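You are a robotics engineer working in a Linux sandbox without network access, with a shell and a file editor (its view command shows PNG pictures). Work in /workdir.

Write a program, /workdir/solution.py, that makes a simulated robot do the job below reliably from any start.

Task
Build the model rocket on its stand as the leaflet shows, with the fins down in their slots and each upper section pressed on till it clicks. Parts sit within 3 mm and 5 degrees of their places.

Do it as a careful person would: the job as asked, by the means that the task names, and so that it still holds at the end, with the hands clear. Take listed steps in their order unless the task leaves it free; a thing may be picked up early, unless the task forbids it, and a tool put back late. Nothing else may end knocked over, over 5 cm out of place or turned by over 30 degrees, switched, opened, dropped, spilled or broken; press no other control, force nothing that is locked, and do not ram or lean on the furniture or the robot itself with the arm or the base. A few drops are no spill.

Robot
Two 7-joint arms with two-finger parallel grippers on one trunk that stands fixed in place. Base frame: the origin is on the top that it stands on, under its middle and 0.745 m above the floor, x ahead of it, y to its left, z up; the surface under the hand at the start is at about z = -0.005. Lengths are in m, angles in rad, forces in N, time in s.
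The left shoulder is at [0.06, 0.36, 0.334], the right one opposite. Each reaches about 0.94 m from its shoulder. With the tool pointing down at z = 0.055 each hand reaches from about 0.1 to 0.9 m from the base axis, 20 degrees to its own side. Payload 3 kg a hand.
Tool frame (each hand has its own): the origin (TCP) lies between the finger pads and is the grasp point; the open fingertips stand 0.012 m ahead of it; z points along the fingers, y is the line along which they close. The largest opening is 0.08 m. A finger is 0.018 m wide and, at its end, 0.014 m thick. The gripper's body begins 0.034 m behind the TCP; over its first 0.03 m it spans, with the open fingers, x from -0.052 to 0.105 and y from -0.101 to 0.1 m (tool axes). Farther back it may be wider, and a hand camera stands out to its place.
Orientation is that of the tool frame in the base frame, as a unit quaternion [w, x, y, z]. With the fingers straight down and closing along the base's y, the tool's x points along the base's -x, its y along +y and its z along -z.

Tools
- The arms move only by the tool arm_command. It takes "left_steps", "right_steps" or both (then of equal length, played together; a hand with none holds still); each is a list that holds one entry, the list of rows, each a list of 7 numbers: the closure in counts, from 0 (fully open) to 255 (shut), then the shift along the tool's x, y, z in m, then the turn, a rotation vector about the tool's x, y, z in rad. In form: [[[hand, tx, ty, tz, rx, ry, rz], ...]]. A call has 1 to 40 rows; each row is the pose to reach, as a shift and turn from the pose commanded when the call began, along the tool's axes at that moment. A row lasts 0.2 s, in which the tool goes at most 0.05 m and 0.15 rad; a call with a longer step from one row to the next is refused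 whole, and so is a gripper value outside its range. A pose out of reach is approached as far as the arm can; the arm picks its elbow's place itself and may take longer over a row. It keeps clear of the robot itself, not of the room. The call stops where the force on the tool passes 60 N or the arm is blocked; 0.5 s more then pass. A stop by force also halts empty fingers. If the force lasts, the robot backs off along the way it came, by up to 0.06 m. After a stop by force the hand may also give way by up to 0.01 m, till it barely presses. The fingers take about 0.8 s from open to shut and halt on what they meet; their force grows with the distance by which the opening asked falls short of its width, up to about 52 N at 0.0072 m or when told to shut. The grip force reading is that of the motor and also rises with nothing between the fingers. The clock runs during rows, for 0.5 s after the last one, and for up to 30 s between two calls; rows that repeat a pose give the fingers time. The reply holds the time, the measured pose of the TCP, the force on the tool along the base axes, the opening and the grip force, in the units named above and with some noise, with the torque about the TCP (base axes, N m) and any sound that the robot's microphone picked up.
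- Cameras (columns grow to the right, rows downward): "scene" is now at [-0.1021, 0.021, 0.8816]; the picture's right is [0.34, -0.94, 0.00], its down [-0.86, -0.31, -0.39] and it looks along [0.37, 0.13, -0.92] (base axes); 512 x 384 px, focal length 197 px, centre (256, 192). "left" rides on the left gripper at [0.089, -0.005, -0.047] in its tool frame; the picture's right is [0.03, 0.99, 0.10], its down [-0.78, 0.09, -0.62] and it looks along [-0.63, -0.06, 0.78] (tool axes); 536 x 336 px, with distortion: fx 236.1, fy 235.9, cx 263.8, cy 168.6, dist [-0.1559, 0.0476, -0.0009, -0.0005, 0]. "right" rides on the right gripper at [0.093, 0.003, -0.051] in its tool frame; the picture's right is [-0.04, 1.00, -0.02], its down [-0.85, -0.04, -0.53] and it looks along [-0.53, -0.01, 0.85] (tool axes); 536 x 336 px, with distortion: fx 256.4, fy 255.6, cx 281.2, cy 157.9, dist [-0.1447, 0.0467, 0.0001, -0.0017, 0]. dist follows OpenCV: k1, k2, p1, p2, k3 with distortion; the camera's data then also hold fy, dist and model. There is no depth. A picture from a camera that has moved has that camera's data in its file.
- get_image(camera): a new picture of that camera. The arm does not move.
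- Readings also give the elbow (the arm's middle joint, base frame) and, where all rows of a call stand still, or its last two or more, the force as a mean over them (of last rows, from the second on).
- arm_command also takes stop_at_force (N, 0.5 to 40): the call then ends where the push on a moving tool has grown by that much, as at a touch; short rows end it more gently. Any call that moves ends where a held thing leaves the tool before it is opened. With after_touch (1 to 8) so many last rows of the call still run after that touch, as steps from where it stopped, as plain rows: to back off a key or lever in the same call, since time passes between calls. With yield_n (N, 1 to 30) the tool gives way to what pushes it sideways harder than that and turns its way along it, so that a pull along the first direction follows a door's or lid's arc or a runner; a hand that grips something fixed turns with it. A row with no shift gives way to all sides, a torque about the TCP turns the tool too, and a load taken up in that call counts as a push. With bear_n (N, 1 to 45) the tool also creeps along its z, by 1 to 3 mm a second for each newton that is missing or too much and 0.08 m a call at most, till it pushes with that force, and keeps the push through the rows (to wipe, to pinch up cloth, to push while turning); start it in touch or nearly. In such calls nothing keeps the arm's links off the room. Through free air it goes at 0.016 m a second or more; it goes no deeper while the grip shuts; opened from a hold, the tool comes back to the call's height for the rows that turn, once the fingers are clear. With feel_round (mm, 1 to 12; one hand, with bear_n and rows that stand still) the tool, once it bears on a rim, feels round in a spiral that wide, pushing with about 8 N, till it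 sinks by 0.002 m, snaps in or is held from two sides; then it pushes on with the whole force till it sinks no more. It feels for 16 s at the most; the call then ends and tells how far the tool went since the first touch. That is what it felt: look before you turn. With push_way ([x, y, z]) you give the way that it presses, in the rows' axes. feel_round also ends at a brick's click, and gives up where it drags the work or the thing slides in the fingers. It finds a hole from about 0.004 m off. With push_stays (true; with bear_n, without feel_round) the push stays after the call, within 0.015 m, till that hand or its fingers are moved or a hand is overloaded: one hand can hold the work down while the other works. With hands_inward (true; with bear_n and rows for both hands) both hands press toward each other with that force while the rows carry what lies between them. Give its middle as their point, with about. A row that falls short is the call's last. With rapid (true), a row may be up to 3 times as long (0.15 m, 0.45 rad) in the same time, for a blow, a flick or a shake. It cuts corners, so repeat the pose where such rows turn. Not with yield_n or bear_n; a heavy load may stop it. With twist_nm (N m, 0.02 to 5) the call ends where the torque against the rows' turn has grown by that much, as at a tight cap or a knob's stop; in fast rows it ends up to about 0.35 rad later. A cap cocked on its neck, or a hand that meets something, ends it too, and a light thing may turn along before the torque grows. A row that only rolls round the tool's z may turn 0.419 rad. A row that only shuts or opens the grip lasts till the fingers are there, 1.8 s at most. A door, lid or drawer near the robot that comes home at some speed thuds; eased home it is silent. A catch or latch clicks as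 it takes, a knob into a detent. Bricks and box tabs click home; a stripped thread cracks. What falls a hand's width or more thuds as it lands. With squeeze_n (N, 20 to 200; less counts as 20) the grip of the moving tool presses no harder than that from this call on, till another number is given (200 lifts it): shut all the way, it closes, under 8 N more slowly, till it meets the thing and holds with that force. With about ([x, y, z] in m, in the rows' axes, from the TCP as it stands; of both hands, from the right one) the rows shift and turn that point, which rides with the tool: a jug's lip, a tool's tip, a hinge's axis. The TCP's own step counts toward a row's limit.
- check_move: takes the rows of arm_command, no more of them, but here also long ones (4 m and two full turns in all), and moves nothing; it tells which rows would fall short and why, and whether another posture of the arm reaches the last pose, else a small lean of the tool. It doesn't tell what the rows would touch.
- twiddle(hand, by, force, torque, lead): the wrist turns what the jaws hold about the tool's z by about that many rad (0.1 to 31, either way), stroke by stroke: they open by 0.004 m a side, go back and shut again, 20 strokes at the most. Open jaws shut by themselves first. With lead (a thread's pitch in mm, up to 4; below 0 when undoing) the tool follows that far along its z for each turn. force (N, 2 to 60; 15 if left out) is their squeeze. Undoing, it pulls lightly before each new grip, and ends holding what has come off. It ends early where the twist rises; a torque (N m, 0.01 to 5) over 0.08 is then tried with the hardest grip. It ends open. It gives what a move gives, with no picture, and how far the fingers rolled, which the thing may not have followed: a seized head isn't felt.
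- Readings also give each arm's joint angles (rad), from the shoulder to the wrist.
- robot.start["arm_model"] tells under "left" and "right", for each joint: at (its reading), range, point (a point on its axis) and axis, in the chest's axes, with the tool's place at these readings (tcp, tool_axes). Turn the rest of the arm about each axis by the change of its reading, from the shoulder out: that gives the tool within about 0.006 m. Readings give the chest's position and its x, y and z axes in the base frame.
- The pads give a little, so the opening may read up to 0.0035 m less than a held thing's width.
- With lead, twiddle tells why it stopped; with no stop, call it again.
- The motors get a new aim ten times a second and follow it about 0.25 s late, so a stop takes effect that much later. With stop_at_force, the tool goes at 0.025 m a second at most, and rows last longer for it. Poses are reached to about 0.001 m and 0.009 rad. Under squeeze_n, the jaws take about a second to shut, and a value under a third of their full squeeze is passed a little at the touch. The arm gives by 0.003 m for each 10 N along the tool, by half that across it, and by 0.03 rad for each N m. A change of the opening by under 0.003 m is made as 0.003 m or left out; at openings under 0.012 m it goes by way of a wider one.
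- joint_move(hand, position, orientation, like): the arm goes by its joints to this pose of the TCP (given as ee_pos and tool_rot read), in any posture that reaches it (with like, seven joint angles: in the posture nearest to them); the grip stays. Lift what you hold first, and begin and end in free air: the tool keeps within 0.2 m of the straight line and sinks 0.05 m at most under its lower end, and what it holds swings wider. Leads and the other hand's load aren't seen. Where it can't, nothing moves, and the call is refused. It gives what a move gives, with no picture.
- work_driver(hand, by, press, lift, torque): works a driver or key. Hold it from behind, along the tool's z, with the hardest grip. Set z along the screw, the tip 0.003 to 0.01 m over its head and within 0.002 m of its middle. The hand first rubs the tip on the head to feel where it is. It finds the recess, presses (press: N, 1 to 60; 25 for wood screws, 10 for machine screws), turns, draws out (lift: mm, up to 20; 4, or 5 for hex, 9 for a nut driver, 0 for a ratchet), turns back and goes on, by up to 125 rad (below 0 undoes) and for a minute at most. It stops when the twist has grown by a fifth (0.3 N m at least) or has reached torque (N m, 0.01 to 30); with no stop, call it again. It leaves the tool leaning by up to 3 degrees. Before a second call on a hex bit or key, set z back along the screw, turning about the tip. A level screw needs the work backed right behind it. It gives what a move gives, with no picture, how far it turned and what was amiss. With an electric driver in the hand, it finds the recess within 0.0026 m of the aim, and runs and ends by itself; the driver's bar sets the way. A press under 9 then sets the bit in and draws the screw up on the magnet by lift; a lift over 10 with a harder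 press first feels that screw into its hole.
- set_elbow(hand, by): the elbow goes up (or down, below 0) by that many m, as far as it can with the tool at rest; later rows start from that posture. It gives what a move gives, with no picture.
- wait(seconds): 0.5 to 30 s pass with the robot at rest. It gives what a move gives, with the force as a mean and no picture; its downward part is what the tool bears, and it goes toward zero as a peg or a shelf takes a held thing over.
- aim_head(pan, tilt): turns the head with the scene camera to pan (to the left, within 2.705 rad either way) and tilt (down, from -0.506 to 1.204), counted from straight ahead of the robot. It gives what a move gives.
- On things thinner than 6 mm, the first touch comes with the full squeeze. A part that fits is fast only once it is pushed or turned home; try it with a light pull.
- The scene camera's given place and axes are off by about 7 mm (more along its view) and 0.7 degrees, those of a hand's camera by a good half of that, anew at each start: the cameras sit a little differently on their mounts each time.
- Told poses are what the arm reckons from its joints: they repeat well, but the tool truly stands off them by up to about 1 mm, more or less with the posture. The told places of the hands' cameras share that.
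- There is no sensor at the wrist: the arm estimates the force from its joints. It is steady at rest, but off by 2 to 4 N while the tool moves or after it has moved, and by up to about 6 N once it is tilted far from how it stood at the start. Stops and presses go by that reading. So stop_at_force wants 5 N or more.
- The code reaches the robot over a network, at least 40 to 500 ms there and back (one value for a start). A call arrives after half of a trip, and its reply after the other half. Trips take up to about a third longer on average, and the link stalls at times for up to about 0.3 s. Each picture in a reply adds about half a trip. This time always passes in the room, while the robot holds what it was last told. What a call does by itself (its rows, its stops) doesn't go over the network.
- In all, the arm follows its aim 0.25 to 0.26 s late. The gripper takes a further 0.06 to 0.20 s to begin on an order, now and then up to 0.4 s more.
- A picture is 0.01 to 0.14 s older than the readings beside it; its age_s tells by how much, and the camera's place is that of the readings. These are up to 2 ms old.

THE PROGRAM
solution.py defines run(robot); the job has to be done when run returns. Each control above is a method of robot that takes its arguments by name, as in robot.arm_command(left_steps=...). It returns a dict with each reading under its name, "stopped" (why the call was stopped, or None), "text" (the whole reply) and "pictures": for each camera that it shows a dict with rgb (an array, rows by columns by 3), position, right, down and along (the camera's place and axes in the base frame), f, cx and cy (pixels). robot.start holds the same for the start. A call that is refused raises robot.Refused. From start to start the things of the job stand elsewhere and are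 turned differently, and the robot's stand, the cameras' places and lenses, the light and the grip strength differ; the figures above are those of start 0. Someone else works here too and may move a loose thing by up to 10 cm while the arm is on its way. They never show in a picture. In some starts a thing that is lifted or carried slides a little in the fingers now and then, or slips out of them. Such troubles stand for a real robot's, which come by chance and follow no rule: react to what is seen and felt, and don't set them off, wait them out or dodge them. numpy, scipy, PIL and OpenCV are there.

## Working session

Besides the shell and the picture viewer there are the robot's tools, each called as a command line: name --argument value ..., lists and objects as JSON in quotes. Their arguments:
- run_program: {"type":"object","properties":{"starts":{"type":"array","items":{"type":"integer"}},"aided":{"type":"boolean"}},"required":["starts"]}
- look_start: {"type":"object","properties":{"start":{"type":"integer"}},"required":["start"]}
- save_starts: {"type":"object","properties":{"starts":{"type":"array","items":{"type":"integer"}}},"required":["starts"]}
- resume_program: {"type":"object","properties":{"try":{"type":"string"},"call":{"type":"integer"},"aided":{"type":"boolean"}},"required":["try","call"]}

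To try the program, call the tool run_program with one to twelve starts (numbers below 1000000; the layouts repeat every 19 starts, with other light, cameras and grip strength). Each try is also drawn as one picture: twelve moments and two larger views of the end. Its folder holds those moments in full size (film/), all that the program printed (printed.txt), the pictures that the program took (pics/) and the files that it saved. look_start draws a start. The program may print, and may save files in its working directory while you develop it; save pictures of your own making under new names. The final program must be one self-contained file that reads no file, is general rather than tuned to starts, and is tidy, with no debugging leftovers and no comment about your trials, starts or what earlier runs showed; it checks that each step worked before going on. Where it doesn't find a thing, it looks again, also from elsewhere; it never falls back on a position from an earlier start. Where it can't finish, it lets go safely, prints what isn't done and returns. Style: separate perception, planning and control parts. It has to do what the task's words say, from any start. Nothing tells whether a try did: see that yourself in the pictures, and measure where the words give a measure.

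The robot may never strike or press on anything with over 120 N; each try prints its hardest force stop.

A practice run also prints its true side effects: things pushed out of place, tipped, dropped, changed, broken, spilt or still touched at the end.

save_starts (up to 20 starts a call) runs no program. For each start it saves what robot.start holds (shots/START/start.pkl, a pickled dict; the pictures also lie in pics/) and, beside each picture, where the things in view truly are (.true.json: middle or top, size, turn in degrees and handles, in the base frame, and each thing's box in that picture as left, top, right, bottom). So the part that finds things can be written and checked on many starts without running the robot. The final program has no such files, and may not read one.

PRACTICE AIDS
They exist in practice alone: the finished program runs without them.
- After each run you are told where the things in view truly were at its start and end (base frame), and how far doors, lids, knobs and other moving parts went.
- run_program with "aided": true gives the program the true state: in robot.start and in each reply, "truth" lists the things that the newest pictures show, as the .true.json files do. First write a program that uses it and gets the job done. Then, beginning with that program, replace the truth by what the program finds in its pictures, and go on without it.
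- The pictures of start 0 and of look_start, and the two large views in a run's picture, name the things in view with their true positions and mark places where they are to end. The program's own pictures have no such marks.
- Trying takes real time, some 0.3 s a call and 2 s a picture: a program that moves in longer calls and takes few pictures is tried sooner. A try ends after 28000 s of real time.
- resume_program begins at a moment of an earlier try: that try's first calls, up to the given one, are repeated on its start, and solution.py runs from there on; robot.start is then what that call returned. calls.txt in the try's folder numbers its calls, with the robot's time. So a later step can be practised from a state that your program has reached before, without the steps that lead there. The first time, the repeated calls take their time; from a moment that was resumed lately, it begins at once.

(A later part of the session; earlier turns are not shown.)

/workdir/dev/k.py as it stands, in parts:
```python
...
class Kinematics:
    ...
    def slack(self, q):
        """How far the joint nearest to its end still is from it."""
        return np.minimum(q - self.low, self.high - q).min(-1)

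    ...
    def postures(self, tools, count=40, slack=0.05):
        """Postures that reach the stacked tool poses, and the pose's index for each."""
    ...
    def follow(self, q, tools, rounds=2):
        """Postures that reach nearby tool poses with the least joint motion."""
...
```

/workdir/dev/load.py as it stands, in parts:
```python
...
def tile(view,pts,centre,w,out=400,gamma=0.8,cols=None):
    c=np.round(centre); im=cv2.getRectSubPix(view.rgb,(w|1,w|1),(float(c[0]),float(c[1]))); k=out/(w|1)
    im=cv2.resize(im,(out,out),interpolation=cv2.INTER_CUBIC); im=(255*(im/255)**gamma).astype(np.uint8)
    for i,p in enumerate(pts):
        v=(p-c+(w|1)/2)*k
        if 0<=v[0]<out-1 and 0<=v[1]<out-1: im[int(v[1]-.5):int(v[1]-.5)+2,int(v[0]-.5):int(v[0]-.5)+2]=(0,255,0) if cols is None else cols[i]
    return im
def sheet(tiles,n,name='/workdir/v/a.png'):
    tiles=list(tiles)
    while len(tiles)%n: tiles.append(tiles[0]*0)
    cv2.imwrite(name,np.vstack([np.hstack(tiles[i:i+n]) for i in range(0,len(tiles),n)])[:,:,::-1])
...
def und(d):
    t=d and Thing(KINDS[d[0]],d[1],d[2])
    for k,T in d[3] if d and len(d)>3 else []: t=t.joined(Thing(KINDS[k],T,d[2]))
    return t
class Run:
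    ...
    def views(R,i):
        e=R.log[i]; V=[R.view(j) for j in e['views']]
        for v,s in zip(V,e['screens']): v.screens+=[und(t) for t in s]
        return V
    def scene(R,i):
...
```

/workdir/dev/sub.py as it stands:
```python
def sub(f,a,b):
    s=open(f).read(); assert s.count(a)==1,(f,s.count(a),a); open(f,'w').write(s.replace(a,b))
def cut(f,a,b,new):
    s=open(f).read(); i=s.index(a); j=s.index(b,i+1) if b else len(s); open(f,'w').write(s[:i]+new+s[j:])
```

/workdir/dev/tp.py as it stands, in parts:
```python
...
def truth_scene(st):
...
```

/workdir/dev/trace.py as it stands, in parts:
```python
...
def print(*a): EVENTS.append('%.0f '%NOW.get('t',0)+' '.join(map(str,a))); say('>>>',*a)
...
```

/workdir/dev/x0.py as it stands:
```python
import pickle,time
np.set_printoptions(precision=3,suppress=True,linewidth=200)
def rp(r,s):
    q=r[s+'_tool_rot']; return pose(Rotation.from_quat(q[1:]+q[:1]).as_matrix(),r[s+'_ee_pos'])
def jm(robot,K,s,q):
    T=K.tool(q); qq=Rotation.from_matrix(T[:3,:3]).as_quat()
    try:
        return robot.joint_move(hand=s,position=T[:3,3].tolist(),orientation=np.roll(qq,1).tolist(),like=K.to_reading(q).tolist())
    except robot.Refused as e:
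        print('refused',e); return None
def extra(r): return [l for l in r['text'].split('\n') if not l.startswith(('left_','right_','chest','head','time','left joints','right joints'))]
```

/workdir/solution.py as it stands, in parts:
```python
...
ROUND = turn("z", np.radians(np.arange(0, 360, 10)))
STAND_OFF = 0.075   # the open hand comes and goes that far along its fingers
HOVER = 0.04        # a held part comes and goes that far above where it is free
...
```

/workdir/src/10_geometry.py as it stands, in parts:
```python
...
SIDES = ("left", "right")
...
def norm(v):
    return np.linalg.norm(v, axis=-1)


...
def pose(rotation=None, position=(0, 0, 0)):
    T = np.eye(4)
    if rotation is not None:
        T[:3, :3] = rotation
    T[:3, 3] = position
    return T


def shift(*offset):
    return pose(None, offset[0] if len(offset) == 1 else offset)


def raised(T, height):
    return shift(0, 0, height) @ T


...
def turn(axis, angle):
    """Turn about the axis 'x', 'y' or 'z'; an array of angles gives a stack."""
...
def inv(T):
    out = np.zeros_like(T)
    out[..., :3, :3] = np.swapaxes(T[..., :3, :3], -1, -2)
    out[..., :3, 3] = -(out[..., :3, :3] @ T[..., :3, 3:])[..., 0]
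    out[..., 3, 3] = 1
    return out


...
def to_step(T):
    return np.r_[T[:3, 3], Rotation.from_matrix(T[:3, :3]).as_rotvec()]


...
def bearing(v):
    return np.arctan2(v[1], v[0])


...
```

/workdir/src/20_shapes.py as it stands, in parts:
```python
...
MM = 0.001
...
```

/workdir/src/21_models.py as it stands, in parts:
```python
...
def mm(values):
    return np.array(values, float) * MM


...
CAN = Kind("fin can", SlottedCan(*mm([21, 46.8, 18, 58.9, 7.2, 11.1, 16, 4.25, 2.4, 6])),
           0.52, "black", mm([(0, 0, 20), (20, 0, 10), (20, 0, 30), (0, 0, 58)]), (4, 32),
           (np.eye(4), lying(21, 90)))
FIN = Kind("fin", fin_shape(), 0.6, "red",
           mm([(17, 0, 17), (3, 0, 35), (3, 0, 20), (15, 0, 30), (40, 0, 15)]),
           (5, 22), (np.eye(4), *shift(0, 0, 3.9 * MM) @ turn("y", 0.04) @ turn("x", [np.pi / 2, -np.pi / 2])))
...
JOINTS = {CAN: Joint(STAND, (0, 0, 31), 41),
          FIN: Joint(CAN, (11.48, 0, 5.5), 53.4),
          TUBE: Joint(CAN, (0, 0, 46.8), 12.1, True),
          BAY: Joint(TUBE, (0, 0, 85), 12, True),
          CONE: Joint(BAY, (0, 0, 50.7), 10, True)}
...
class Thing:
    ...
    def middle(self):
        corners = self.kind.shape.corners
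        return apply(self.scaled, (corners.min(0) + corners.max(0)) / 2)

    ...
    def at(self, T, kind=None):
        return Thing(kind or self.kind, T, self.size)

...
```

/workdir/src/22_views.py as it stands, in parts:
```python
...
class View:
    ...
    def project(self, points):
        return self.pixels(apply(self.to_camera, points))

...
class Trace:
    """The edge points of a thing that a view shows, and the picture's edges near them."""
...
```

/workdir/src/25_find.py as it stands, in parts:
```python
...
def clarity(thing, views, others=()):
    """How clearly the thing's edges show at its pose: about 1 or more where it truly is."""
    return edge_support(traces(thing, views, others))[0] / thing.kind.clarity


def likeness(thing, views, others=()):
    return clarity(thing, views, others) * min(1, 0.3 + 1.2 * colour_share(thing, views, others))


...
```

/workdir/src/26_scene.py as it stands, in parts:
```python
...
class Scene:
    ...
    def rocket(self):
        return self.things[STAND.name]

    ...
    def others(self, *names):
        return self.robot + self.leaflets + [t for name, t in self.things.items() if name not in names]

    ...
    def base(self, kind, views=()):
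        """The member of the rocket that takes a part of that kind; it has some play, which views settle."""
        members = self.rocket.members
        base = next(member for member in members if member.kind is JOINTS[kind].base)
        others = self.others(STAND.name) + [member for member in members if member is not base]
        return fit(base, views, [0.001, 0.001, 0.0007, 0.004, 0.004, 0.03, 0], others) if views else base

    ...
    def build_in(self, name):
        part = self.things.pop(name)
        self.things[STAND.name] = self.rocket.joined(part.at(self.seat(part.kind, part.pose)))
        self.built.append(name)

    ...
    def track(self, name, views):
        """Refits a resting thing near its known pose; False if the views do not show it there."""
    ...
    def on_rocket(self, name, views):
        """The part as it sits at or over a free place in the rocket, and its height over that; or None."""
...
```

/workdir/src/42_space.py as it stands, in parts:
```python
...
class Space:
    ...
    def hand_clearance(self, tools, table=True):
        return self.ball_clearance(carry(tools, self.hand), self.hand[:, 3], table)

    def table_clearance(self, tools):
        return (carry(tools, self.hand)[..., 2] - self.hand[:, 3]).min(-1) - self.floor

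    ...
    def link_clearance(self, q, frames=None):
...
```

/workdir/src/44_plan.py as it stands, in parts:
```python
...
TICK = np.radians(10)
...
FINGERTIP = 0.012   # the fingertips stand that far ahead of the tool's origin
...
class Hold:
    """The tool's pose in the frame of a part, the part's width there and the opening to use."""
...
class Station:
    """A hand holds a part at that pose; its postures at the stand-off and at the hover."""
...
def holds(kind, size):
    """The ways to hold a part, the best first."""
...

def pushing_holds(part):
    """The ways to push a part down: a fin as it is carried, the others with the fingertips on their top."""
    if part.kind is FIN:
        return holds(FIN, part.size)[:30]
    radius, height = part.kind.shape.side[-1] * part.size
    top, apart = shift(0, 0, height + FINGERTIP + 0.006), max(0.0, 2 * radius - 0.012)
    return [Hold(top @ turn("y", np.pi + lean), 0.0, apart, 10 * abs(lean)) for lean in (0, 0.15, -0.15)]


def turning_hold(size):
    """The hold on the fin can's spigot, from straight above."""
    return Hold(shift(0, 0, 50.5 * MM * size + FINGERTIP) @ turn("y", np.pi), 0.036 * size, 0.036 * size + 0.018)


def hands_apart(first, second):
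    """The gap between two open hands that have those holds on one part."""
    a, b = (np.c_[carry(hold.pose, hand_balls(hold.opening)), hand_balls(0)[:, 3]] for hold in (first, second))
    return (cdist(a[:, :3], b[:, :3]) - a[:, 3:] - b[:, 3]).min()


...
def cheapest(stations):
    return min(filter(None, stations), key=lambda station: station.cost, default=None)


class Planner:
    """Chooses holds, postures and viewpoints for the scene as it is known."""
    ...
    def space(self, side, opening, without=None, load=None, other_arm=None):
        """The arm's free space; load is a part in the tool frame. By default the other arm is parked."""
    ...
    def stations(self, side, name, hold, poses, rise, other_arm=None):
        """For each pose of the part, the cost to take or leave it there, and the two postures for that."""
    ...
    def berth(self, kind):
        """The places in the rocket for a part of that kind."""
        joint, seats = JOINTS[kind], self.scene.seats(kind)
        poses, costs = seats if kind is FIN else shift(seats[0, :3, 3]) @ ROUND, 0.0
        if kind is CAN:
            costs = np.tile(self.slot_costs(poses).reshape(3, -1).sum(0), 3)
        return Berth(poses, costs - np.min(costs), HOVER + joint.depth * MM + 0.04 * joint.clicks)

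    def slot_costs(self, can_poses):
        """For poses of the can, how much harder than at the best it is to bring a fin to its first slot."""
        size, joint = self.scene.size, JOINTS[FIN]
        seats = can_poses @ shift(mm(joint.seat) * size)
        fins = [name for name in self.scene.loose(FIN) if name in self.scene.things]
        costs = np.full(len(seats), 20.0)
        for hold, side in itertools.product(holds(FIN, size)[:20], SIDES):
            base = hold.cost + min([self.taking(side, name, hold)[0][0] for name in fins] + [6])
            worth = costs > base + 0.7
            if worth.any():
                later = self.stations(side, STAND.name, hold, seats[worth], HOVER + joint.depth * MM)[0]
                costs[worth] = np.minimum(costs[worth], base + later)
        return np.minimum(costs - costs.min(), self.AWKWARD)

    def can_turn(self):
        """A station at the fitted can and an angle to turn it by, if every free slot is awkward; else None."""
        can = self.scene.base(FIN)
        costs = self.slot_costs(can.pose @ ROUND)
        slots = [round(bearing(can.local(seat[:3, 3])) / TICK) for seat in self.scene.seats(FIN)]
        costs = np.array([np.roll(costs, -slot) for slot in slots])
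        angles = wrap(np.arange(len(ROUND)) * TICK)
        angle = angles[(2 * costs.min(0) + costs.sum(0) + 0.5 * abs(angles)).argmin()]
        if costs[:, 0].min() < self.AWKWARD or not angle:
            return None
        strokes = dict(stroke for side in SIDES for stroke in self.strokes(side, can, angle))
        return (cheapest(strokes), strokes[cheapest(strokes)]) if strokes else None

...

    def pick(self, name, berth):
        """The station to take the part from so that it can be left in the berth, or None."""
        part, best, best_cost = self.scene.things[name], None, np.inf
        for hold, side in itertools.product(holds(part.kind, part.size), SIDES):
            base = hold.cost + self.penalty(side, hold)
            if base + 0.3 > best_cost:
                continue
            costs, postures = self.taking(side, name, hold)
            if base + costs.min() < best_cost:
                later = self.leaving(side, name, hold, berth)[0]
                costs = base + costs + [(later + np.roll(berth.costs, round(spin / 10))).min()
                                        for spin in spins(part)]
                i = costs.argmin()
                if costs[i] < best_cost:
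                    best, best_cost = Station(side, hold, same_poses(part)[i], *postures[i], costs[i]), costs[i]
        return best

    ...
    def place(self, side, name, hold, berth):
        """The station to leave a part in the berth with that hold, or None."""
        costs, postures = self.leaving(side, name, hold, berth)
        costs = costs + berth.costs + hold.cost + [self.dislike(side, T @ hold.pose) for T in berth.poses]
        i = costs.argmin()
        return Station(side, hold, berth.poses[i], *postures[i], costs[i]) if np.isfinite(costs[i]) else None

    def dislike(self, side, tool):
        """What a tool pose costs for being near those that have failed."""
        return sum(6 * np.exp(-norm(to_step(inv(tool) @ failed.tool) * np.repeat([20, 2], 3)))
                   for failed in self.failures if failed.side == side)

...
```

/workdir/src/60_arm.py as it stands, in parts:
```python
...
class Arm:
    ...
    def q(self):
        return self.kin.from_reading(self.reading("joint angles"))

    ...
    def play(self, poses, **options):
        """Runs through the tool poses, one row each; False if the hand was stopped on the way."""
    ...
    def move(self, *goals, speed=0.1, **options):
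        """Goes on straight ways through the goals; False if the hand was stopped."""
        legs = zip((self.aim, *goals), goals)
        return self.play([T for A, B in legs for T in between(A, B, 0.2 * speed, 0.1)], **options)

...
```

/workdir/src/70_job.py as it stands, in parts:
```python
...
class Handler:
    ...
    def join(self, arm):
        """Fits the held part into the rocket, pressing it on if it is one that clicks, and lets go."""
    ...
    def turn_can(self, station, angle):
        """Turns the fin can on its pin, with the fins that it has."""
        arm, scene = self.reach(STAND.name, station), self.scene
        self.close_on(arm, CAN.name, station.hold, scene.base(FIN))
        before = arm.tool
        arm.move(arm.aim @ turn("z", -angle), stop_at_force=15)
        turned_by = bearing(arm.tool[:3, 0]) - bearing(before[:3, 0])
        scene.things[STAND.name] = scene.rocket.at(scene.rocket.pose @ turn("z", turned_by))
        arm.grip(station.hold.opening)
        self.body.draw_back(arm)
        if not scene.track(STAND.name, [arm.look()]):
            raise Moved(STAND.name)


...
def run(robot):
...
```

```bash
cd /workdir && export OMP_NUM_THREADS=1 OPENBLAS_NUM_THREADS=1 && cat > /tmp/q.py <<'EOF'
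__name__='x'; exec(open('/workdir/dev/tp.py').read())
def show(c): return ''.join('.' if not np.isfinite(x) else str(min(9,int(x))) for x in c)
for st in (13,1,11,2):
    S=truth_scene(st); P=Planner(S,KINS); print(st,{n:t.middle.round(2).tolist() for n,t in S.things.items()},[ (l.pose[:2,3].round(2),round(np.degrees(bearing(l.pose[:3,0])))) for l in S.leaflets])
    b=P.berth(CAN); p=P.pick(CAN.name,b); part=S.things[CAN.name]
    h=Hold(inv(part.pose)@p.part@p.hold.pose,p.hold.width,p.hold.opening); q=P.place(p.side,CAN.name,h,b); S.things[CAN.name]=part.at(q.part); S.build_in(CAN.name)
    can=S.base(FIN); print(show(P.slot_costs(can.pose@ROUND)), b.costs[:12].round(1))
    for side in SIDES: print(side,show(P.stations(side,None,turning_hold(S.size),can.pose@ROUND,HOVER)[0]))
    seats=can.pose@ROUND@shift(mm(JOINTS[FIN].seat)*S.size); H=holds(FIN,S.size)
    for side in SIDES:
        C=np.array([h.cost+P.stations(side,'stand',h,seats,.093)[0] for h in H]); print(side,show(C[:20].min(0)),show(C.min(0)))
EOF
python /tmp/q.py
```

```text
13 {'stand': [0.17, -0.24, 0.03], 'fin can': [0.24, 0.12, 0.03], 'body tube': [0.06, 0.17, 0.02], 'payload bay': [0.38, -0.03, 0.02], 'nose cone': [0.16, -0.03, 0.01], 'fin holder': [0.28, -0.12, 0.01], 'fin 1': [0.29, -0.07, 0.03], 'fin 2': [0.28, -0.12, 0.03], 'fin 3': [0.27, -0.17, 0.03]} [(array([ 0.56, -0.09]), -85), (array([ 0.62, -0.53]), -85), (array([0.54, 0.34]), 95)]
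013333333333333333333320000000000000 [1.5 2.8 2.5 2.5 2.7 3.  3.2 3.  3.  1.9 0.2 0. ]
left ....................................
right ....................................
left 01......3222.2332.....20000000000000 01.....5322252332.....20000000000000
right ............................6.5..... 5.....89.............654444344443344
1 {'stand': [0.25, 0.54, 0.03], 'fin can': [0.29, 0.75, 0.02], 'body tube': [0.53, 0.64, 0.01], 'payload bay': [0.42, 0.54, 0.01], 'nose cone': [0.5, 0.5, 0.01], 'fin holder': [0.43, 0.35, -0.0], 'fin 1': [0.47, 0.38, 0.02], 'fin 2': [0.43, 0.35, 0.02], 'fin 3': [0.4, 0.32, 0.02]} [(array([ 0.55, -0.06]), -99), (array([0.65, 0.38]), -101), (array([ 0.45, -0.49]), 77)]
323333333211000000000001113333333233 [0.2 1.2 0.8 1.  0.7 1.  0.7 1.1 0.3 0.3 0.7 0. ]
left ....................................
right ....................................
left 222333434332111111111112233.43322222 222333434332111111111112233443322222
right .................................... ....................................
11 {'stand': [0.09, -0.2, 0.03], 'fin can': [0.13, 0.12, 0.02], 'body tube': [0.38, 0.05, 0.01], 'payload bay': [0.27, 0.15, 0.01], 'nose cone': [0.22, 0.07, 0.01], 'fin holder': [0.32, -0.18, 0.0], 'fin 1': [0.32, -0.14, 0.02], 'fin 2': [0.32, -0.18, 0.02], 'fin 3': [0.33, -0.23, 0.02]} [(array([ 0.55, -0.21]), -88), (array([ 0.56, -0.64]), -88), (array([0.56, 0.24]), 103)]
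133333333333322233333333000011111121 [2.5 0.  0.8 0.9 1.9 2.3 2.4 2.6 2.1 2.7 2.9 3.7]
left ....................................
right ....................................
left 13.......24.2212.......2000001101111 13......523322123......2000001101111
right .................................... ..9.....88.............7544434445...
2 {'stand': [0.21, 0.24, 0.03], 'fin can': [0.29, -0.19, 0.03], 'body tube': [0.42, 0.06, 0.02], 'payload bay': [0.3, -0.03, 0.02], 'nose cone': [0.23, -0.11, 0.01], 'fin holder': [0.31, -0.29, 0.01], 'fin 1': [0.28, -0.25, 0.03], 'fin 2': [0.31, -0.29, 0.03], 'fin 3': [0.34, -0.33, 0.03]} [(array([0.6 , 0.26]), 49), (array([ 0.62, -0.17]), -93), (array([ 0.61, -0.61]), -109)]
000000010000000023332111111133333300 [0.  0.  0.  0.3 1.2 4.1 4.1 3.9 4.8 3.8 3.4 0.3]
left ....................................
right ....................................
left ...54345444.4....................... 43333345444.44445575555556....8667.7
right 00000000000000002.210000000011113.10 000000000000000028210000000011113510
```

```bash
cd /workdir && export OMP_NUM_THREADS=1 OPENBLAS_NUM_THREADS=1 && cat >> /tmp/q.py <<'EOF'
h=turning_hold(S.size); sp=P.space('right',h.opening,None); tools=can.pose@ROUND@h.pose
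print(tools[0],sp.hand_clearance(tools,False),sp.table_clearance(tools)); print(len(KINS['right'].postures(tools,28,.12)[0]), len(KINS['right'].postures(tools@turn('x',.01),28,.12)[0]),len(KINS['right'].postures(tools@turn('y',.1),28,.12)[0]))
EOF
sed -i 's/for st in (13,1,11,2)/for st in (2,)/' /tmp/q.py; python /tmp/q.py
```

```text
2 {'stand': [0.21, 0.24, 0.03], 'fin can': [0.29, -0.19, 0.03], 'body tube': [0.42, 0.06, 0.02], 'payload bay': [0.3, -0.03, 0.02], 'nose cone': [0.23, -0.11, 0.01], 'fin holder': [0.31, -0.29, 0.01], 'fin 1': [0.28, -0.25, 0.03], 'fin 2': [0.31, -0.29, 0.03], 'fin 3': [0.34, -0.33, 0.03]} [(array([0.6 , 0.26]), 49), (array([ 0.62, -0.17]), -93), (array([ 0.61, -0.61]), -109)]
000000010000000023332111111133333300 [0.  0.  0.  0.3 1.2 4.1 4.1 3.9 4.8 3.8 3.4 0.3]
left ....................................
right ....................................
left ...54345444.4....................... 43333345444.44445575555556....8667.7
right 00000000000000002.210000000011113.10 000000000000000028210000000011113510
[[ 0.342  0.94  -0.     0.212]
 [ 0.94  -0.342 -0.     0.236]
 [-0.     0.    -1.     0.088]
 [ 0.     0.     0.     1.   ]] [ 0.006  0.008  0.008  0.008  0.008 -0.005 -0.013 -0.016 -0.014 -0.006  0.006  0.008  0.008  0.008  0.007  0.001 -0.002  0.     0.006  0.008  0.008  0.008  0.008  0.008  0.008  0.008  0.008  0.008
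  0.008  0.008  0.008  0.008  0.007  0.001 -0.002  0.   ] [0.078 0.078 0.078 0.078 0.078 0.078 0.078 0.078 0.078 0.078 0.078 0.078 0.078 0.078 0.078 0.078 0.078 0.078 0.078 0.078 0.078 0.078 0.078 0.078 0.078 0.078 0.078 0.078 0.078 0.078 0.078 0.078 0.078
 0.078 0.078 0.078]
369 368 370
```

```bash
cd /workdir && export OMP_NUM_THREADS=1 OPENBLAS_NUM_THREADS=1 && cat >> /tmp/q.py <<'EOF'
kin=KINS['right']; legs = np.array([[tools @ shift(0, 0, -STAND_OFF * share), raised(tools, HOVER * share)] for share in (0, 0.3, 0.6, 1)])
print(sp.hand_clearance(legs,table=False).min((0,1)))
q,index=kin.postures(tools,28,.12); ends = kin.follow(np.array([q, q]), legs[-1][:, index], 3)
print(np.sort((norm(ends - q) / [[STAND_OFF], [HOVER]]).max(0))[::30],np.sort(kin.slack(q))[::30],np.sort(sp.link_clearance(q))[::30])
print(P.stations('right',None,h,can.pose@ROUND,HOVER)[0])
EOF
python /tmp/q.py | tail -8
```

```text
 [ 0.     0.     0.     1.   ]] [ 0.006  0.008  0.008  0.008  0.008 -0.005 -0.013 -0.016 -0.014 -0.006  0.006  0.008  0.008  0.008  0.007  0.001 -0.002  0.     0.006  0.008  0.008  0.008  0.008  0.008  0.008  0.008  0.008  0.008
  0.008  0.008  0.008  0.008  0.007  0.001 -0.002  0.   ] [0.078 0.078 0.078 0.078 0.078 0.078 0.078 0.078 0.078 0.078 0.078 0.078 0.078 0.078 0.078 0.078 0.078 0.078 0.078 0.078 0.078 0.078 0.078 0.078 0.078 0.078 0.078 0.078 0.078 0.078 0.078 0.078 0.078
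 0.078 0.078 0.078]
369 368 370
[ 0.006  0.008  0.008  0.008  0.008 -0.005 -0.013 -0.016 -0.014 -0.006  0.006  0.008  0.008  0.007  0.004  0.001 -0.002  0.     0.006  0.008  0.008  0.008  0.008  0.008  0.008  0.008  0.008  0.008
  0.008  0.008  0.008  0.007  0.004  0.001 -0.002  0.   ]
[2.627 2.757 2.86  3.009 3.13  3.19  3.259 3.309 3.363 3.413 3.445 3.463 3.47 ] [0.124 0.21  0.309 0.337 0.467 0.513 0.631 0.687 0.844 0.951 1.066 1.074 1.084] [-0.076 -0.056 -0.009 -0.001 -0.001 -0.001 -0.001 -0.001 -0.001 -0.001 -0.001 -0.001 -0.001]
[inf inf inf inf inf inf inf inf inf inf inf inf inf inf inf inf inf inf inf inf inf inf inf inf inf inf inf inf inf inf inf inf inf inf inf inf]
```

```bash
cd /workdir && export OMP_NUM_THREADS=1 OPENBLAS_NUM_THREADS=1 && python - <<'EOF'
import sys; sys.path.insert(0,'/workdir/dev')
from sub import *
f='/workdir/src/44_plan.py'
cut(f,'def pushing_holds','def hands_apart','''def pushing_holds(part):
    """The ways to push a part down: as it is carried or, better, with the fingertips on a round part's top."""
    found = holds(part.kind, part.size)[:30]
    if part.kind is not FIN:
        radius, height = part.kind.shape.side[-1] * part.size
        top, apart = shift(0, 0, height + FINGERTIP + 0.006), max(0.0, 2 * radius - 0.012)
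        found += [Hold(top @ turn("y", np.pi + lean), 0.0, apart, 10 * abs(lean) - 2) for lean in (0, 0.15, -0.15)]
    return found


def turning_holds(size):
    """The ways to hold the fin can by its spigot, with the lowest corners of the pads just over the fins."""
    return [Hold(shift(0, 0, (50 * size + 9 * np.cos(lean) + 9 * abs(np.sin(lean))) * MM) @ turn("y", np.pi + lean)
                 @ shift(0, 0, -3 * MM), 0.036 * size, 0.036 * size + 0.018, abs(lean))
            for lean in (0, -0.3, 0.3, -0.6, 0.6, -0.9)]


''')
cut(f,'        strokes = dict(stroke for side in SIDES','    def pick(self','''        strokes = dict(stroke for hold, side in itertools.product(turning_holds(can.size), SIDES)
                       for stroke in self.strokes(side, hold, can.pose @ ROUND, angle))
        return (cheapest(strokes), strokes[cheapest(strokes)]) if strokes else None

    def strokes(self, side, hold, poses, angle):
        """The best stations from which the hand can turn the can, each with how much of the angle it gets through."""
        costs, postures = self.stations(side, None, hold, poses, HOVER)
        angles = np.linspace(0, angle, round(abs(angle) / TICK) + 1)
        for i in np.flatnonzero(costs < min(costs.min() + 3, 99)):
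            tools = poses[i] @ turn("z", angles) @ hold.pose
            count = len(self.space(side, hold.opening).run(postures[i, 1], tools, 2 * MM, 0.15))
            if count > 1:
                cost = hold.cost + costs[i] + 4 * abs(angle - angles[count - 1]) + self.dislike(side, tools[0])
                yield Station(side, hold, poses[i], *postures[i], cost), angles[count - 1]

''')
sub(f,'''        return np.minimum(costs - costs.min(), self.AWKWARD)''','''        costs -= costs.min()
        return np.minimum(costs, self.AWKWARD + 0.15 * (costs - self.AWKWARD))''')
f='/workdir/src/70_job.py'
sub(f,'''        before = arm.tool
        arm.move(arm.aim @ turn("z", -angle), stop_at_force=15)
''','''        before, axis = arm.tool, shift(scene.rocket.pose[:3, 3])
        turns = turn("z", np.linspace(0, angle, int(abs(angle) / 0.06) + 2)[1:])
        arm.play(axis @ turns @ inv(axis) @ arm.aim, stop_at_force=15)
''')
EOF
(python dev/tp.py 0 > /tmp/a0 2>&1 & python dev/tp.py 1 > /tmp/a1 2>&1; wait; cat /tmp/a0 /tmp/a1)
```

```text
0 can r h0.0 c0.1 2s | n 1 r h0.0 c1.1 1s | n 2 r h0.0 c1.6 1s | n 3 r h0.0 c2.9 1s | ube r h0.8 c1.9 1s | bay l h0.0 c0.2 2s | one r h1.8 c3.4 2s
2 can r h0.9 c1.7 3s | n 3 r h0.6 c3.6 2s | n 2 r h0.6 c4.7 2s | RELAY left 0.3 [ 0.41 -0.07] | n 1 r h0.9 c2.1 2s | ube r h2.3 c3.7 1s | bay r h0.0 c0.6 1s | one l h0.3 c0.9 2s
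4 can r h0.6 c1.4 3s | n 3 l h0.0 c0.6 1s | n 2 l h0.0 c1.3 1s | n 1 l h0.0 c1.5 0s | ube r h0.0 c0.1 1s | bay r h0.3 c0.6 2s | one r h0.3 c0.6 2s
6 can l h0.6 c0.9 3s | n 3 l h0.0 c1.5 1s | n 2 l h0.3 c2.2 1s | n 1 r h0.3 c2.5 1s | ube r h1.4 c2.6 1s | bay r h0.7 c1.8 1s | one l h0.0 c1.1 2s
8 can r h0.9 c1.7 2s | n 2 l h0.0 c1.0 1s | n 1 l h0.0 c1.3 1s | n 3 l h0.0 c3.0 1s | ube l h0.0 c0.2 1s | bay r h0.0 c0.7 2s | one r h0.3 c0.6 2s
10 can l h0.9 c1.4 3s | n 3 l h0.0 c1.0 1s | n 2 l h0.3 c1.4 1s | n 1 l h0.3 c1.8 0s | ube r h0.0 c0.6 1s | bay r h0.9 c2.0 2s | one r h2.4 c4.4 2s
12 can r h0.3 c0.8 3s | n 2 l h0.0 c0.7 1s | n 1 l h0.0 c1.0 1s | n 3 l h0.0 c2.9 1s | ube r h0.0 c0.5 1s | bay r h0.6 c2.7 2s | one r h0.0 c0.7 2s
14 can r h0.0 c0.6 2s | n 3 l h0.3 c1.5 1s | n 2 l h0.6 c2.3 1s | RELAY right 1.1 [0.18 0.18] | n 1 r h0.3 c1.1 2s | ube r h0.3 c1.7 2s | bay r h0.6 c1.2 2s | one r h0.6 c1.3 2s
16 can l h0.3 c0.5 2s | n 2 l h0.0 c0.9 1s | n 3 l h0.0 c0.9 0s | n 1 l h0.3 c1.7 1s | ube l h0.0 c0.1 1s | bay r h0.3 c1.0 2s | one r h0.6 c1.0 2s
18 can r h0.0 c0.6 3s | n 2 l h0.0 c0.5 1s | n 1 l h0.0 c0.5 0s | n 3 l h0.3 c1.4 0s | ube r h0.0 c0.4 1s | bay l h0.6 c1.3 2s | one r h0.0 c0.4 2s
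1 can l h0.9 c1.9 2s | n 2 l h0.6 c3.0 2s | n 1 l h0.0 c4.8 2s | n 3 l h0.6 c4.8 1s | ube l h0.3 c0.6 1s | bay l h0.0 c0.3 1s | one l h0.6 c1.9 1s
3 can r h0.0 c0.1 2s | n 1 r h0.6 c2.3 1s | n 2 l h0.3 c2.6 1s | n 3 r h0.6 c3.8 1s | ube l h0.0 c0.1 1s | bay l h0.0 c1.1 2s | one r h0.0 c0.6 2s
5 can l h0.9 c2.0 3s | n 2 l h0.0 c0.9 1s | n 3 l h0.3 c1.0 1s | n 1 l h0.3 c1.4 0s | ube l h0.0 c1.5 1s | bay r h0.0 c0.3 1s | one r h0.3 c0.7 2s
7 can r h0.9 c2.2 3s | n 1 r h0.0 c1.4 1s | n 2 r h0.0 c2.8 1s | n 3 l h0.6 c3.1 1s | ube r h1.0 c1.7 1s | bay r h0.0 c0.1 1s | one r h0.0 c1.2 2s
9 can l h0.9 c1.8 2s | n 3 r h0.3 c2.3 1s | n 2 r h0.3 c2.6 1s | n 1 l h0.6 c3.1 1s | ube r h0.3 c1.6 1s | bay r h0.9 c2.4 2s | one l h0.0 c0.5 2s
11 can l h0.3 c3.1 3s | n 3 l h0.3 c1.4 1s | n 2 l h0.3 c1.9 1s | TURN l 60 | TURN l 70 | n 1 l h0.0 c1.0 2s | ube l h0.0 c0.5 1s | bay l h0.3 c0.8 1s | one r h0.6 c1.2 1s
13 can l h0.9 c1.9 3s | n 3 l h0.0 c0.7 1s | n 2 l h0.6 c1.8 1s | TURN l -110 | n 1 l h0.0 c0.9 1s | ube r h0.3 c1.9 1s | bay l h0.0 c0.6 1s | one l h0.3 c2.0 2s
15 can l h0.6 c1.0 2s | n 3 l h0.0 c0.5 1s | n 2 l h0.0 c0.7 1s | n 1 l h0.3 c1.1 0s | ube r h0.6 c2.2 1s | bay r h0.0 c0.2 1s | one r h0.6 c1.6 2s
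17 can l h0.6 c0.8 2s | n 1 l h0.0 c1.0 1s | n 2 l h0.0 c1.2 1s | n 3 l h0.0 c4.1 1s | ube r h0.3 c1.9 2s | bay l h1.8 c4.2 3s | one r h0.7 c1.8 2s
```

```bash
cd /workdir && export OMP_NUM_THREADS=1 OPENBLAS_NUM_THREADS=1 && cat > dev/tr.py <<'EOF'
# replay logged track / on_rocket records
exec(open('/workdir/dev/load.py').read())
for name in sys.argv[1:]:
    R=Run(name)
    for i,e in enumerate(R.log):
        if e['what'] not in('track','on_rocket'): continue
        S=R.scene(i); V=R.views(i); n=e['name']; t=time.time()
        if e['what']=='track':
            if n not in S.things: n='stand'
            if n not in S.things: continue
            ok=S.track(n,V); a=S.things[n]; ref=und(e['after'])
            m=a if n==e['name'] else S.base([k for k in JOINTS if JOINTS[k].base is ref.kind][0],V)
            d=(m.middle-ref.middle)*1000; c=clarity(a,V,S.others(n))
            if not ok or norm(d)>.8 or c<.85: print(name,i,e['name'],ok,d.round(1),'%.1f'%np.degrees(to_step(m.pose@inv(ref.pose))[5]),'clar %.2f'%c,[len(Trace(v,a).points) for v in V],'%.1fs'%(time.time()-t))
        else:
            o=S.on_rocket(n,V); print(name,i,'seat',n,len(V),o and '%.1f like %.2f'%(o[1]*1000,likeness(o[0],V,S.others(n,'stand'))),bool(e['after']))
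EOF
(python dev/tr.py 016_start0 016_start3 017_start4 > /tmp/a0 2>&1 & python dev/tr.py 017_start1 017_start2 > /tmp/a1 2>&1; wait; cat /tmp/a0 /tmp/a1)
```

```text
016_start0 26 seat fin can 1 0.3 like 1.09 True
016_start0 35 stand True [-1.1 -0.2  9.3] -0.0 clar 1.17 [345] 0.4s
016_start0 36 seat fin 1 1 0.5 like 0.67 True
016_start0 49 stand True [-0.1  0.8  9.7] -0.2 clar 1.21 [403] 0.1s
016_start0 50 seat fin 2 1 1.0 like 0.71 True
016_start0 59 stand True [ 1.1 -0.   9.7] 0.1 clar 1.11 [414] 0.1s
016_start0 60 seat fin 3 1 0.2 like 0.90 True
016_start0 69 stand True [0.5 0.4 8. ] -0.7 clar 1.47 [329] 0.1s
016_start0 70 seat body tube 1 0.3 like 1.27 True
016_start0 79 body tube True [ 2.3 -1.2 -0.9] 0.1 clar 0.96 [77] 0.1s
016_start0 82 stand True [ 0.3  0.  47.3] -0.8 clar 1.42 [311] 0.1s
016_start0 83 seat payload bay 1 0.3 like 1.36 True
016_start0 92 stand True [-0.3  0.4 69.1] -0.8 clar 1.45 [297] 0.1s
016_start0 93 seat nose cone 1 0.0 like 1.27 True
016_start3 8 stand False [-0.  -0.3  0. ] -0.0 clar 0.05 [288] 0.1s
016_start3 12 stand False [-0.  -0.3  0. ] -0.0 clar 0.02 [219, 220, 219] 0.2s
016_start3 27 seat fin can 1 0.6 like 1.08 True
016_start3 36 stand True [ 0.1 -0.1 10.5] -0.5 clar 1.12 [332] 0.4s
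016_start3 37 seat fin 1 1 -0.4 like 0.99 True
016_start3 66 stand True [ 0.1  0.3 10.3] 0.4 clar 1.30 [399] 0.1s
016_start3 67 seat fin 3 1 -0.4 like 0.76 True
016_start3 68 fin 2 True [ 0.6 -0.2 -0.5] -0.2 clar 1.46 [184] 0.0s
016_start3 76 stand True [ 0.8  0.3 10.3] -0.3 clar 1.32 [439] 0.1s
016_start3 77 seat fin 2 1 0.4 like 0.27 True
016_start3 85 fin can False [ 0.1  0.2 -1.9] 0.0 clar 0.18 [85, 122] 0.2s
016_start3 86 stand True [-0.8  0.   9.4] -0.2 clar 1.42 [355] 0.1s
016_start3 87 seat body tube 1 0.7 like 1.22 True
017_start4 12 seat fin can 1 0.5 like 1.11 True
017_start4 25 stand True [ 0.1  0.3 10. ] 0.2 clar 1.16 [342] 0.4s
017_start4 26 seat fin 3 1 0.3 like 0.77 True
017_start4 35 stand True [-0.7  0.6 11.6] 0.7 clar 1.26 [394] 0.1s
017_start4 36 seat fin 2 1 0.4 like 0.73 True
017_start4 49 stand True [ 0.1 -1.2 10.5] 0.1 clar 1.30 [443] 0.1s
017_start4 50 seat fin 1 1 -0.2 like 0.26 True
017_start4 58 fin can False [ 0.5  0.5 -0.3] -0.3 clar 0.44 [128, 105] 0.2s
017_start4 59 stand False [-1.   0.1  9.9] -0.0 clar 0.44 [316] 0.1s
017_start4 60 seat body tube 1 0.1 like 1.12 True
017_start4 69 stand True [-1.   0.4 53.2] 1.0 clar 0.82 [274] 0.1s
017_start4 70 seat payload bay 1 -0.2 like 1.39 True
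017_start4 79 stand True [-1.1 -0.1 77.3] -0.3 clar 0.95 [300] 0.1s
017_start4 80 seat nose cone 1 -0.5 like 1.17 True
017_start1 3 fin can False [0. 0. 0.] 0.0 clar 0.01 [310] 0.3s
017_start1 12 stand True [0.2 0.3 1. ] -0.0 clar 0.92 [65, 63] 0.1s
017_start1 13 stand True [0.4 0.3 0.8] -0.1 clar 1.02 [385] 0.1s
017_start1 14 seat fin can 1 1.0 like 1.13 True
017_start1 20 fin can True [0.5 0.3 1. ] 0.6 clar 0.89 [215] 0.3s
017_start1 24 stand True [ 0.   0.5 10.5] -38.8 clar 0.87 [355, 381, 383] 0.7s
017_start1 27 fin can False [-0.  -0.5  0.1] 0.3 clar 0.55 [184] 0.3s
017_start1 31 stand True [-0.1  0.5 10.3] 47.1 clar 0.81 [345, 379, 382] 0.8s
017_start1 34 fin can False [-0.2 -0.4  0.2] 0.4 clar 0.54 [180] 0.3s
017_start1 41 fin can False [-0.3 -0.3  0. ] 0.4 clar 0.57 [194] 0.3s
017_start1 45 stand True [-0.   0.5 10.1] 50.3 clar 0.86 [354, 380, 384] 0.8s
017_start1 48 fin can False [-0.3 -0.5  0.1] 0.3 clar 0.56 [180] 0.3s
017_start1 52 stand True [-0.   0.4 10. ] 49.2 clar 0.80 [356, 380, 385] 0.7s
017_start1 55 fin can False [-0.5 -0.5  0.2] 0.3 clar 0.50 [183] 0.3s
017_start1 62 fin can True [ 0.2 -0.6  0.5] 0.8 clar 0.89 [182] 0.3s
017_start1 66 stand True [-0.1  0.4 10.3] -39.2 clar 0.86 [354, 381, 384] 0.8s
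017_start1 70 fin can True [ 0.3 -0.8  0.4] 0.8 clar 0.96 [189] 0.3s
017_start1 74 stand True [-0.   0.4 10.3] -38.6 clar 0.86 [355, 381, 383] 0.8s
017_start1 85 fin can False [-0.2 -0.6  0. ] 0.5 clar 0.62 [194] 0.3s
017_start1 89 stand True [-0.   0.5 10.2] 50.1 clar 0.84 [354, 380, 384] 0.8s
017_start1 92 fin can False [-0.2 -0.8  0. ] 0.5 clar 0.59 [195] 0.3s
017_start1 96 stand True [-0.   0.4 10.1] 44.4 clar 0.83 [354, 382, 386] 0.8s
017_start1 99 fin can False [-0.3 -0.8  0.2] 0.7 clar 0.60 [194] 0.3s
017_start1 110 stand True [ 0.   0.5 10.4] -40.6 clar 0.87 [357, 381, 384] 0.7s
017_start1 113 fin can True [ 0.3 -0.8  0.6] 0.6 clar 0.91 [169] 0.3s
017_start1 117 stand True [-0.1  0.4 10.3] -37.2 clar 0.89 [354, 380, 383] 0.7s
017_start1 120 fin can True [ 0.2 -0.7  0.5] 0.7 clar 0.95 [168] 0.3s
017_start1 127 fin can True [ 0.1 -0.6  0.6] 0.8 clar 0.93 [176] 0.3s
017_start1 131 stand True [-0.   0.5 10.4] -39.8 clar 0.87 [356, 381, 384] 0.8s
017_start1 135 fin can True [ 0.2 -0.3  1. ] 0.9 clar 0.94 [182] 0.3s
017_start1 139 stand True [ 0.   0.4 10.3] -40.8 clar 0.88 [356, 382, 384] 0.8s
017_start1 146 fin can True [-0.  -0.1 -0.1] 0.1 clar 0.78 [240] 0.3s
017_start1 148 fin can True [-0.1 -0.2 -0.1] 0.1 clar 0.75 [239, 226] 0.6s
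017_start1 149 stand True [ 0.   0.4 10.3] 1.3 clar 1.03 [373] 0.3s
017_start1 150 seat fin 2 1 0.6 like 0.93 True
017_start1 156 fin can True [ 1.  -0.3 -0.8] 0.6 clar 0.95 [324] 0.1s
017_start1 160 stand True [ 0.2  0.3 10.6] 0.9 clar 0.99 [401, 418, 415] 0.3s
017_start2 8 stand True [-0.  -0.  -0.2] 0.0 clar 0.84 [62] 0.0s
017_start2 12 seat fin can 1 1.0 like 1.06 True
017_start2 21 stand True [ 0.2 -0.3  9.6] -0.6 clar 1.05 [344] 0.4s
017_start2 22 seat fin 2 1 0.2 like 0.37 True
017_start2 23 fin 3 True [1.2 0.8 1.4] -0.1 clar 1.35 [265] 0.1s
017_start2 29 fin can True [-0.7  0.  -0.7] -0.6 clar 1.08 [213] 0.1s
017_start2 32 stand True [ 0.1 -0.1  9.2] -0.1 clar 1.11 [410, 414] 0.2s
017_start2 35 fin can True [-0.6 -0.3 -0.7] -0.7 clar 0.94 [245] 0.1s
017_start2 38 stand True [ 0.1 -0.1  9.3] -0.2 clar 1.09 [410, 415] 0.2s
017_start2 41 fin can True [-0.3 -0.5 -1.1] -0.6 clar 0.94 [236] 0.1s
017_start2 55 stand True [ 0.3 -0.4  9.7] -0.5 clar 1.11 [414] 0.1s
017_start2 56 seat fin 3 1 0.4 like 0.70 True
017_start2 65 stand True [-0.1 -1.2 10.5] -0.0 clar 1.23 [475] 0.1s
017_start2 66 seat fin 1 1 -0.1 like 0.62 True
017_start2 75 stand True [ 0.2 -0.7  9. ] -0.2 clar 1.34 [349] 0.1s
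017_start2 76 seat body tube 1 0.7 like 1.30 True
017_start2 85 stand True [ 0.2 -0.6 49.2] 0.0 clar 1.50 [260] 0.1s
017_start2 86 seat payload bay 1 0.3 like 1.35 True
017_start2 95 stand True [-1.3 -0.5 71.8] 0.2 clar 1.47 [284] 0.1s
017_start2 96 seat nose cone 1 0.6 like 1.29 True
```

```bash
cd /workdir && export OMP_NUM_THREADS=1 OPENBLAS_NUM_THREADS=1 && cat > dev/tv.py <<'EOF'
# show refits of logged track records: run:index ...
exec(open('/workdir/dev/load.py').read())
T=[]
for a in sys.argv[1:]:
    name,i=a.split(':'); R=Run(name); i=int(i); e=R.log[i]; S=R.scene(i); V=R.views(i); n=e['name'] if e['name'] in S.things else 'stand'
    c0=clarity; got=[]
    def clarity(t,v,o=()): got.append((t,c0(t,v,o))); return got[-1][1]
    ok=S.track(n,V); clarity=c0; th,c=got[-1]; o=S.others(n)
    print(a,ok,'%.2f'%c,[(m.kind.name,len(Trace(V[-1],m,o+[x for x in th.members if x is not m]).points),'%.2f'%clarity(m,V,o+[x for x in th.members if x is not m])) for m in th.members])
    v=V[-1]; p=Trace(v,th,o).pixels; cc=v.project(th.corners).clip([0,0],v.size); T.append(tile(v,p,(cc.min(0)+cc.max(0))/2,int(np.ptp(cc,axis=0).max()+30),500,.7))
sheet(T,min(3,len(T)))
EOF
python dev/tv.py 016_start3:85 017_start4:58 017_start4:59 017_start1:27 017_start1:41 017_start1:62
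```

```text
016_start3:85 False 0.60 [('stand', 0, '0.00'), ('fin can', 280, '0.59'), ('fin', 27, '1.45'), ('fin', 25, '0.15'), ('fin', 0, '0.00')]
017_start4:58 False 0.64 [('stand', 0, '0.00'), ('fin can', 129, '0.96'), ('fin', 0, '0.00'), ('fin', 51, '0.40'), ('fin', 83, '0.05')]
017_start4:59 False 0.44 [('stand', 129, '1.18'), ('fin can', 33, '-0.11'), ('fin', 0, '0.00'), ('fin', 125, '0.05'), ('fin', 136, '0.05')]
017_start1:27 False 0.58 [('stand', 88, '0.55'), ('fin can', 238, '0.58')]
017_start1:41 False 0.63 [('stand', 91, '0.48'), ('fin can', 255, '0.62')]
017_start1:62 True 0.89 [('stand', 86, '0.87'), ('fin can', 246, '1.01')]
```

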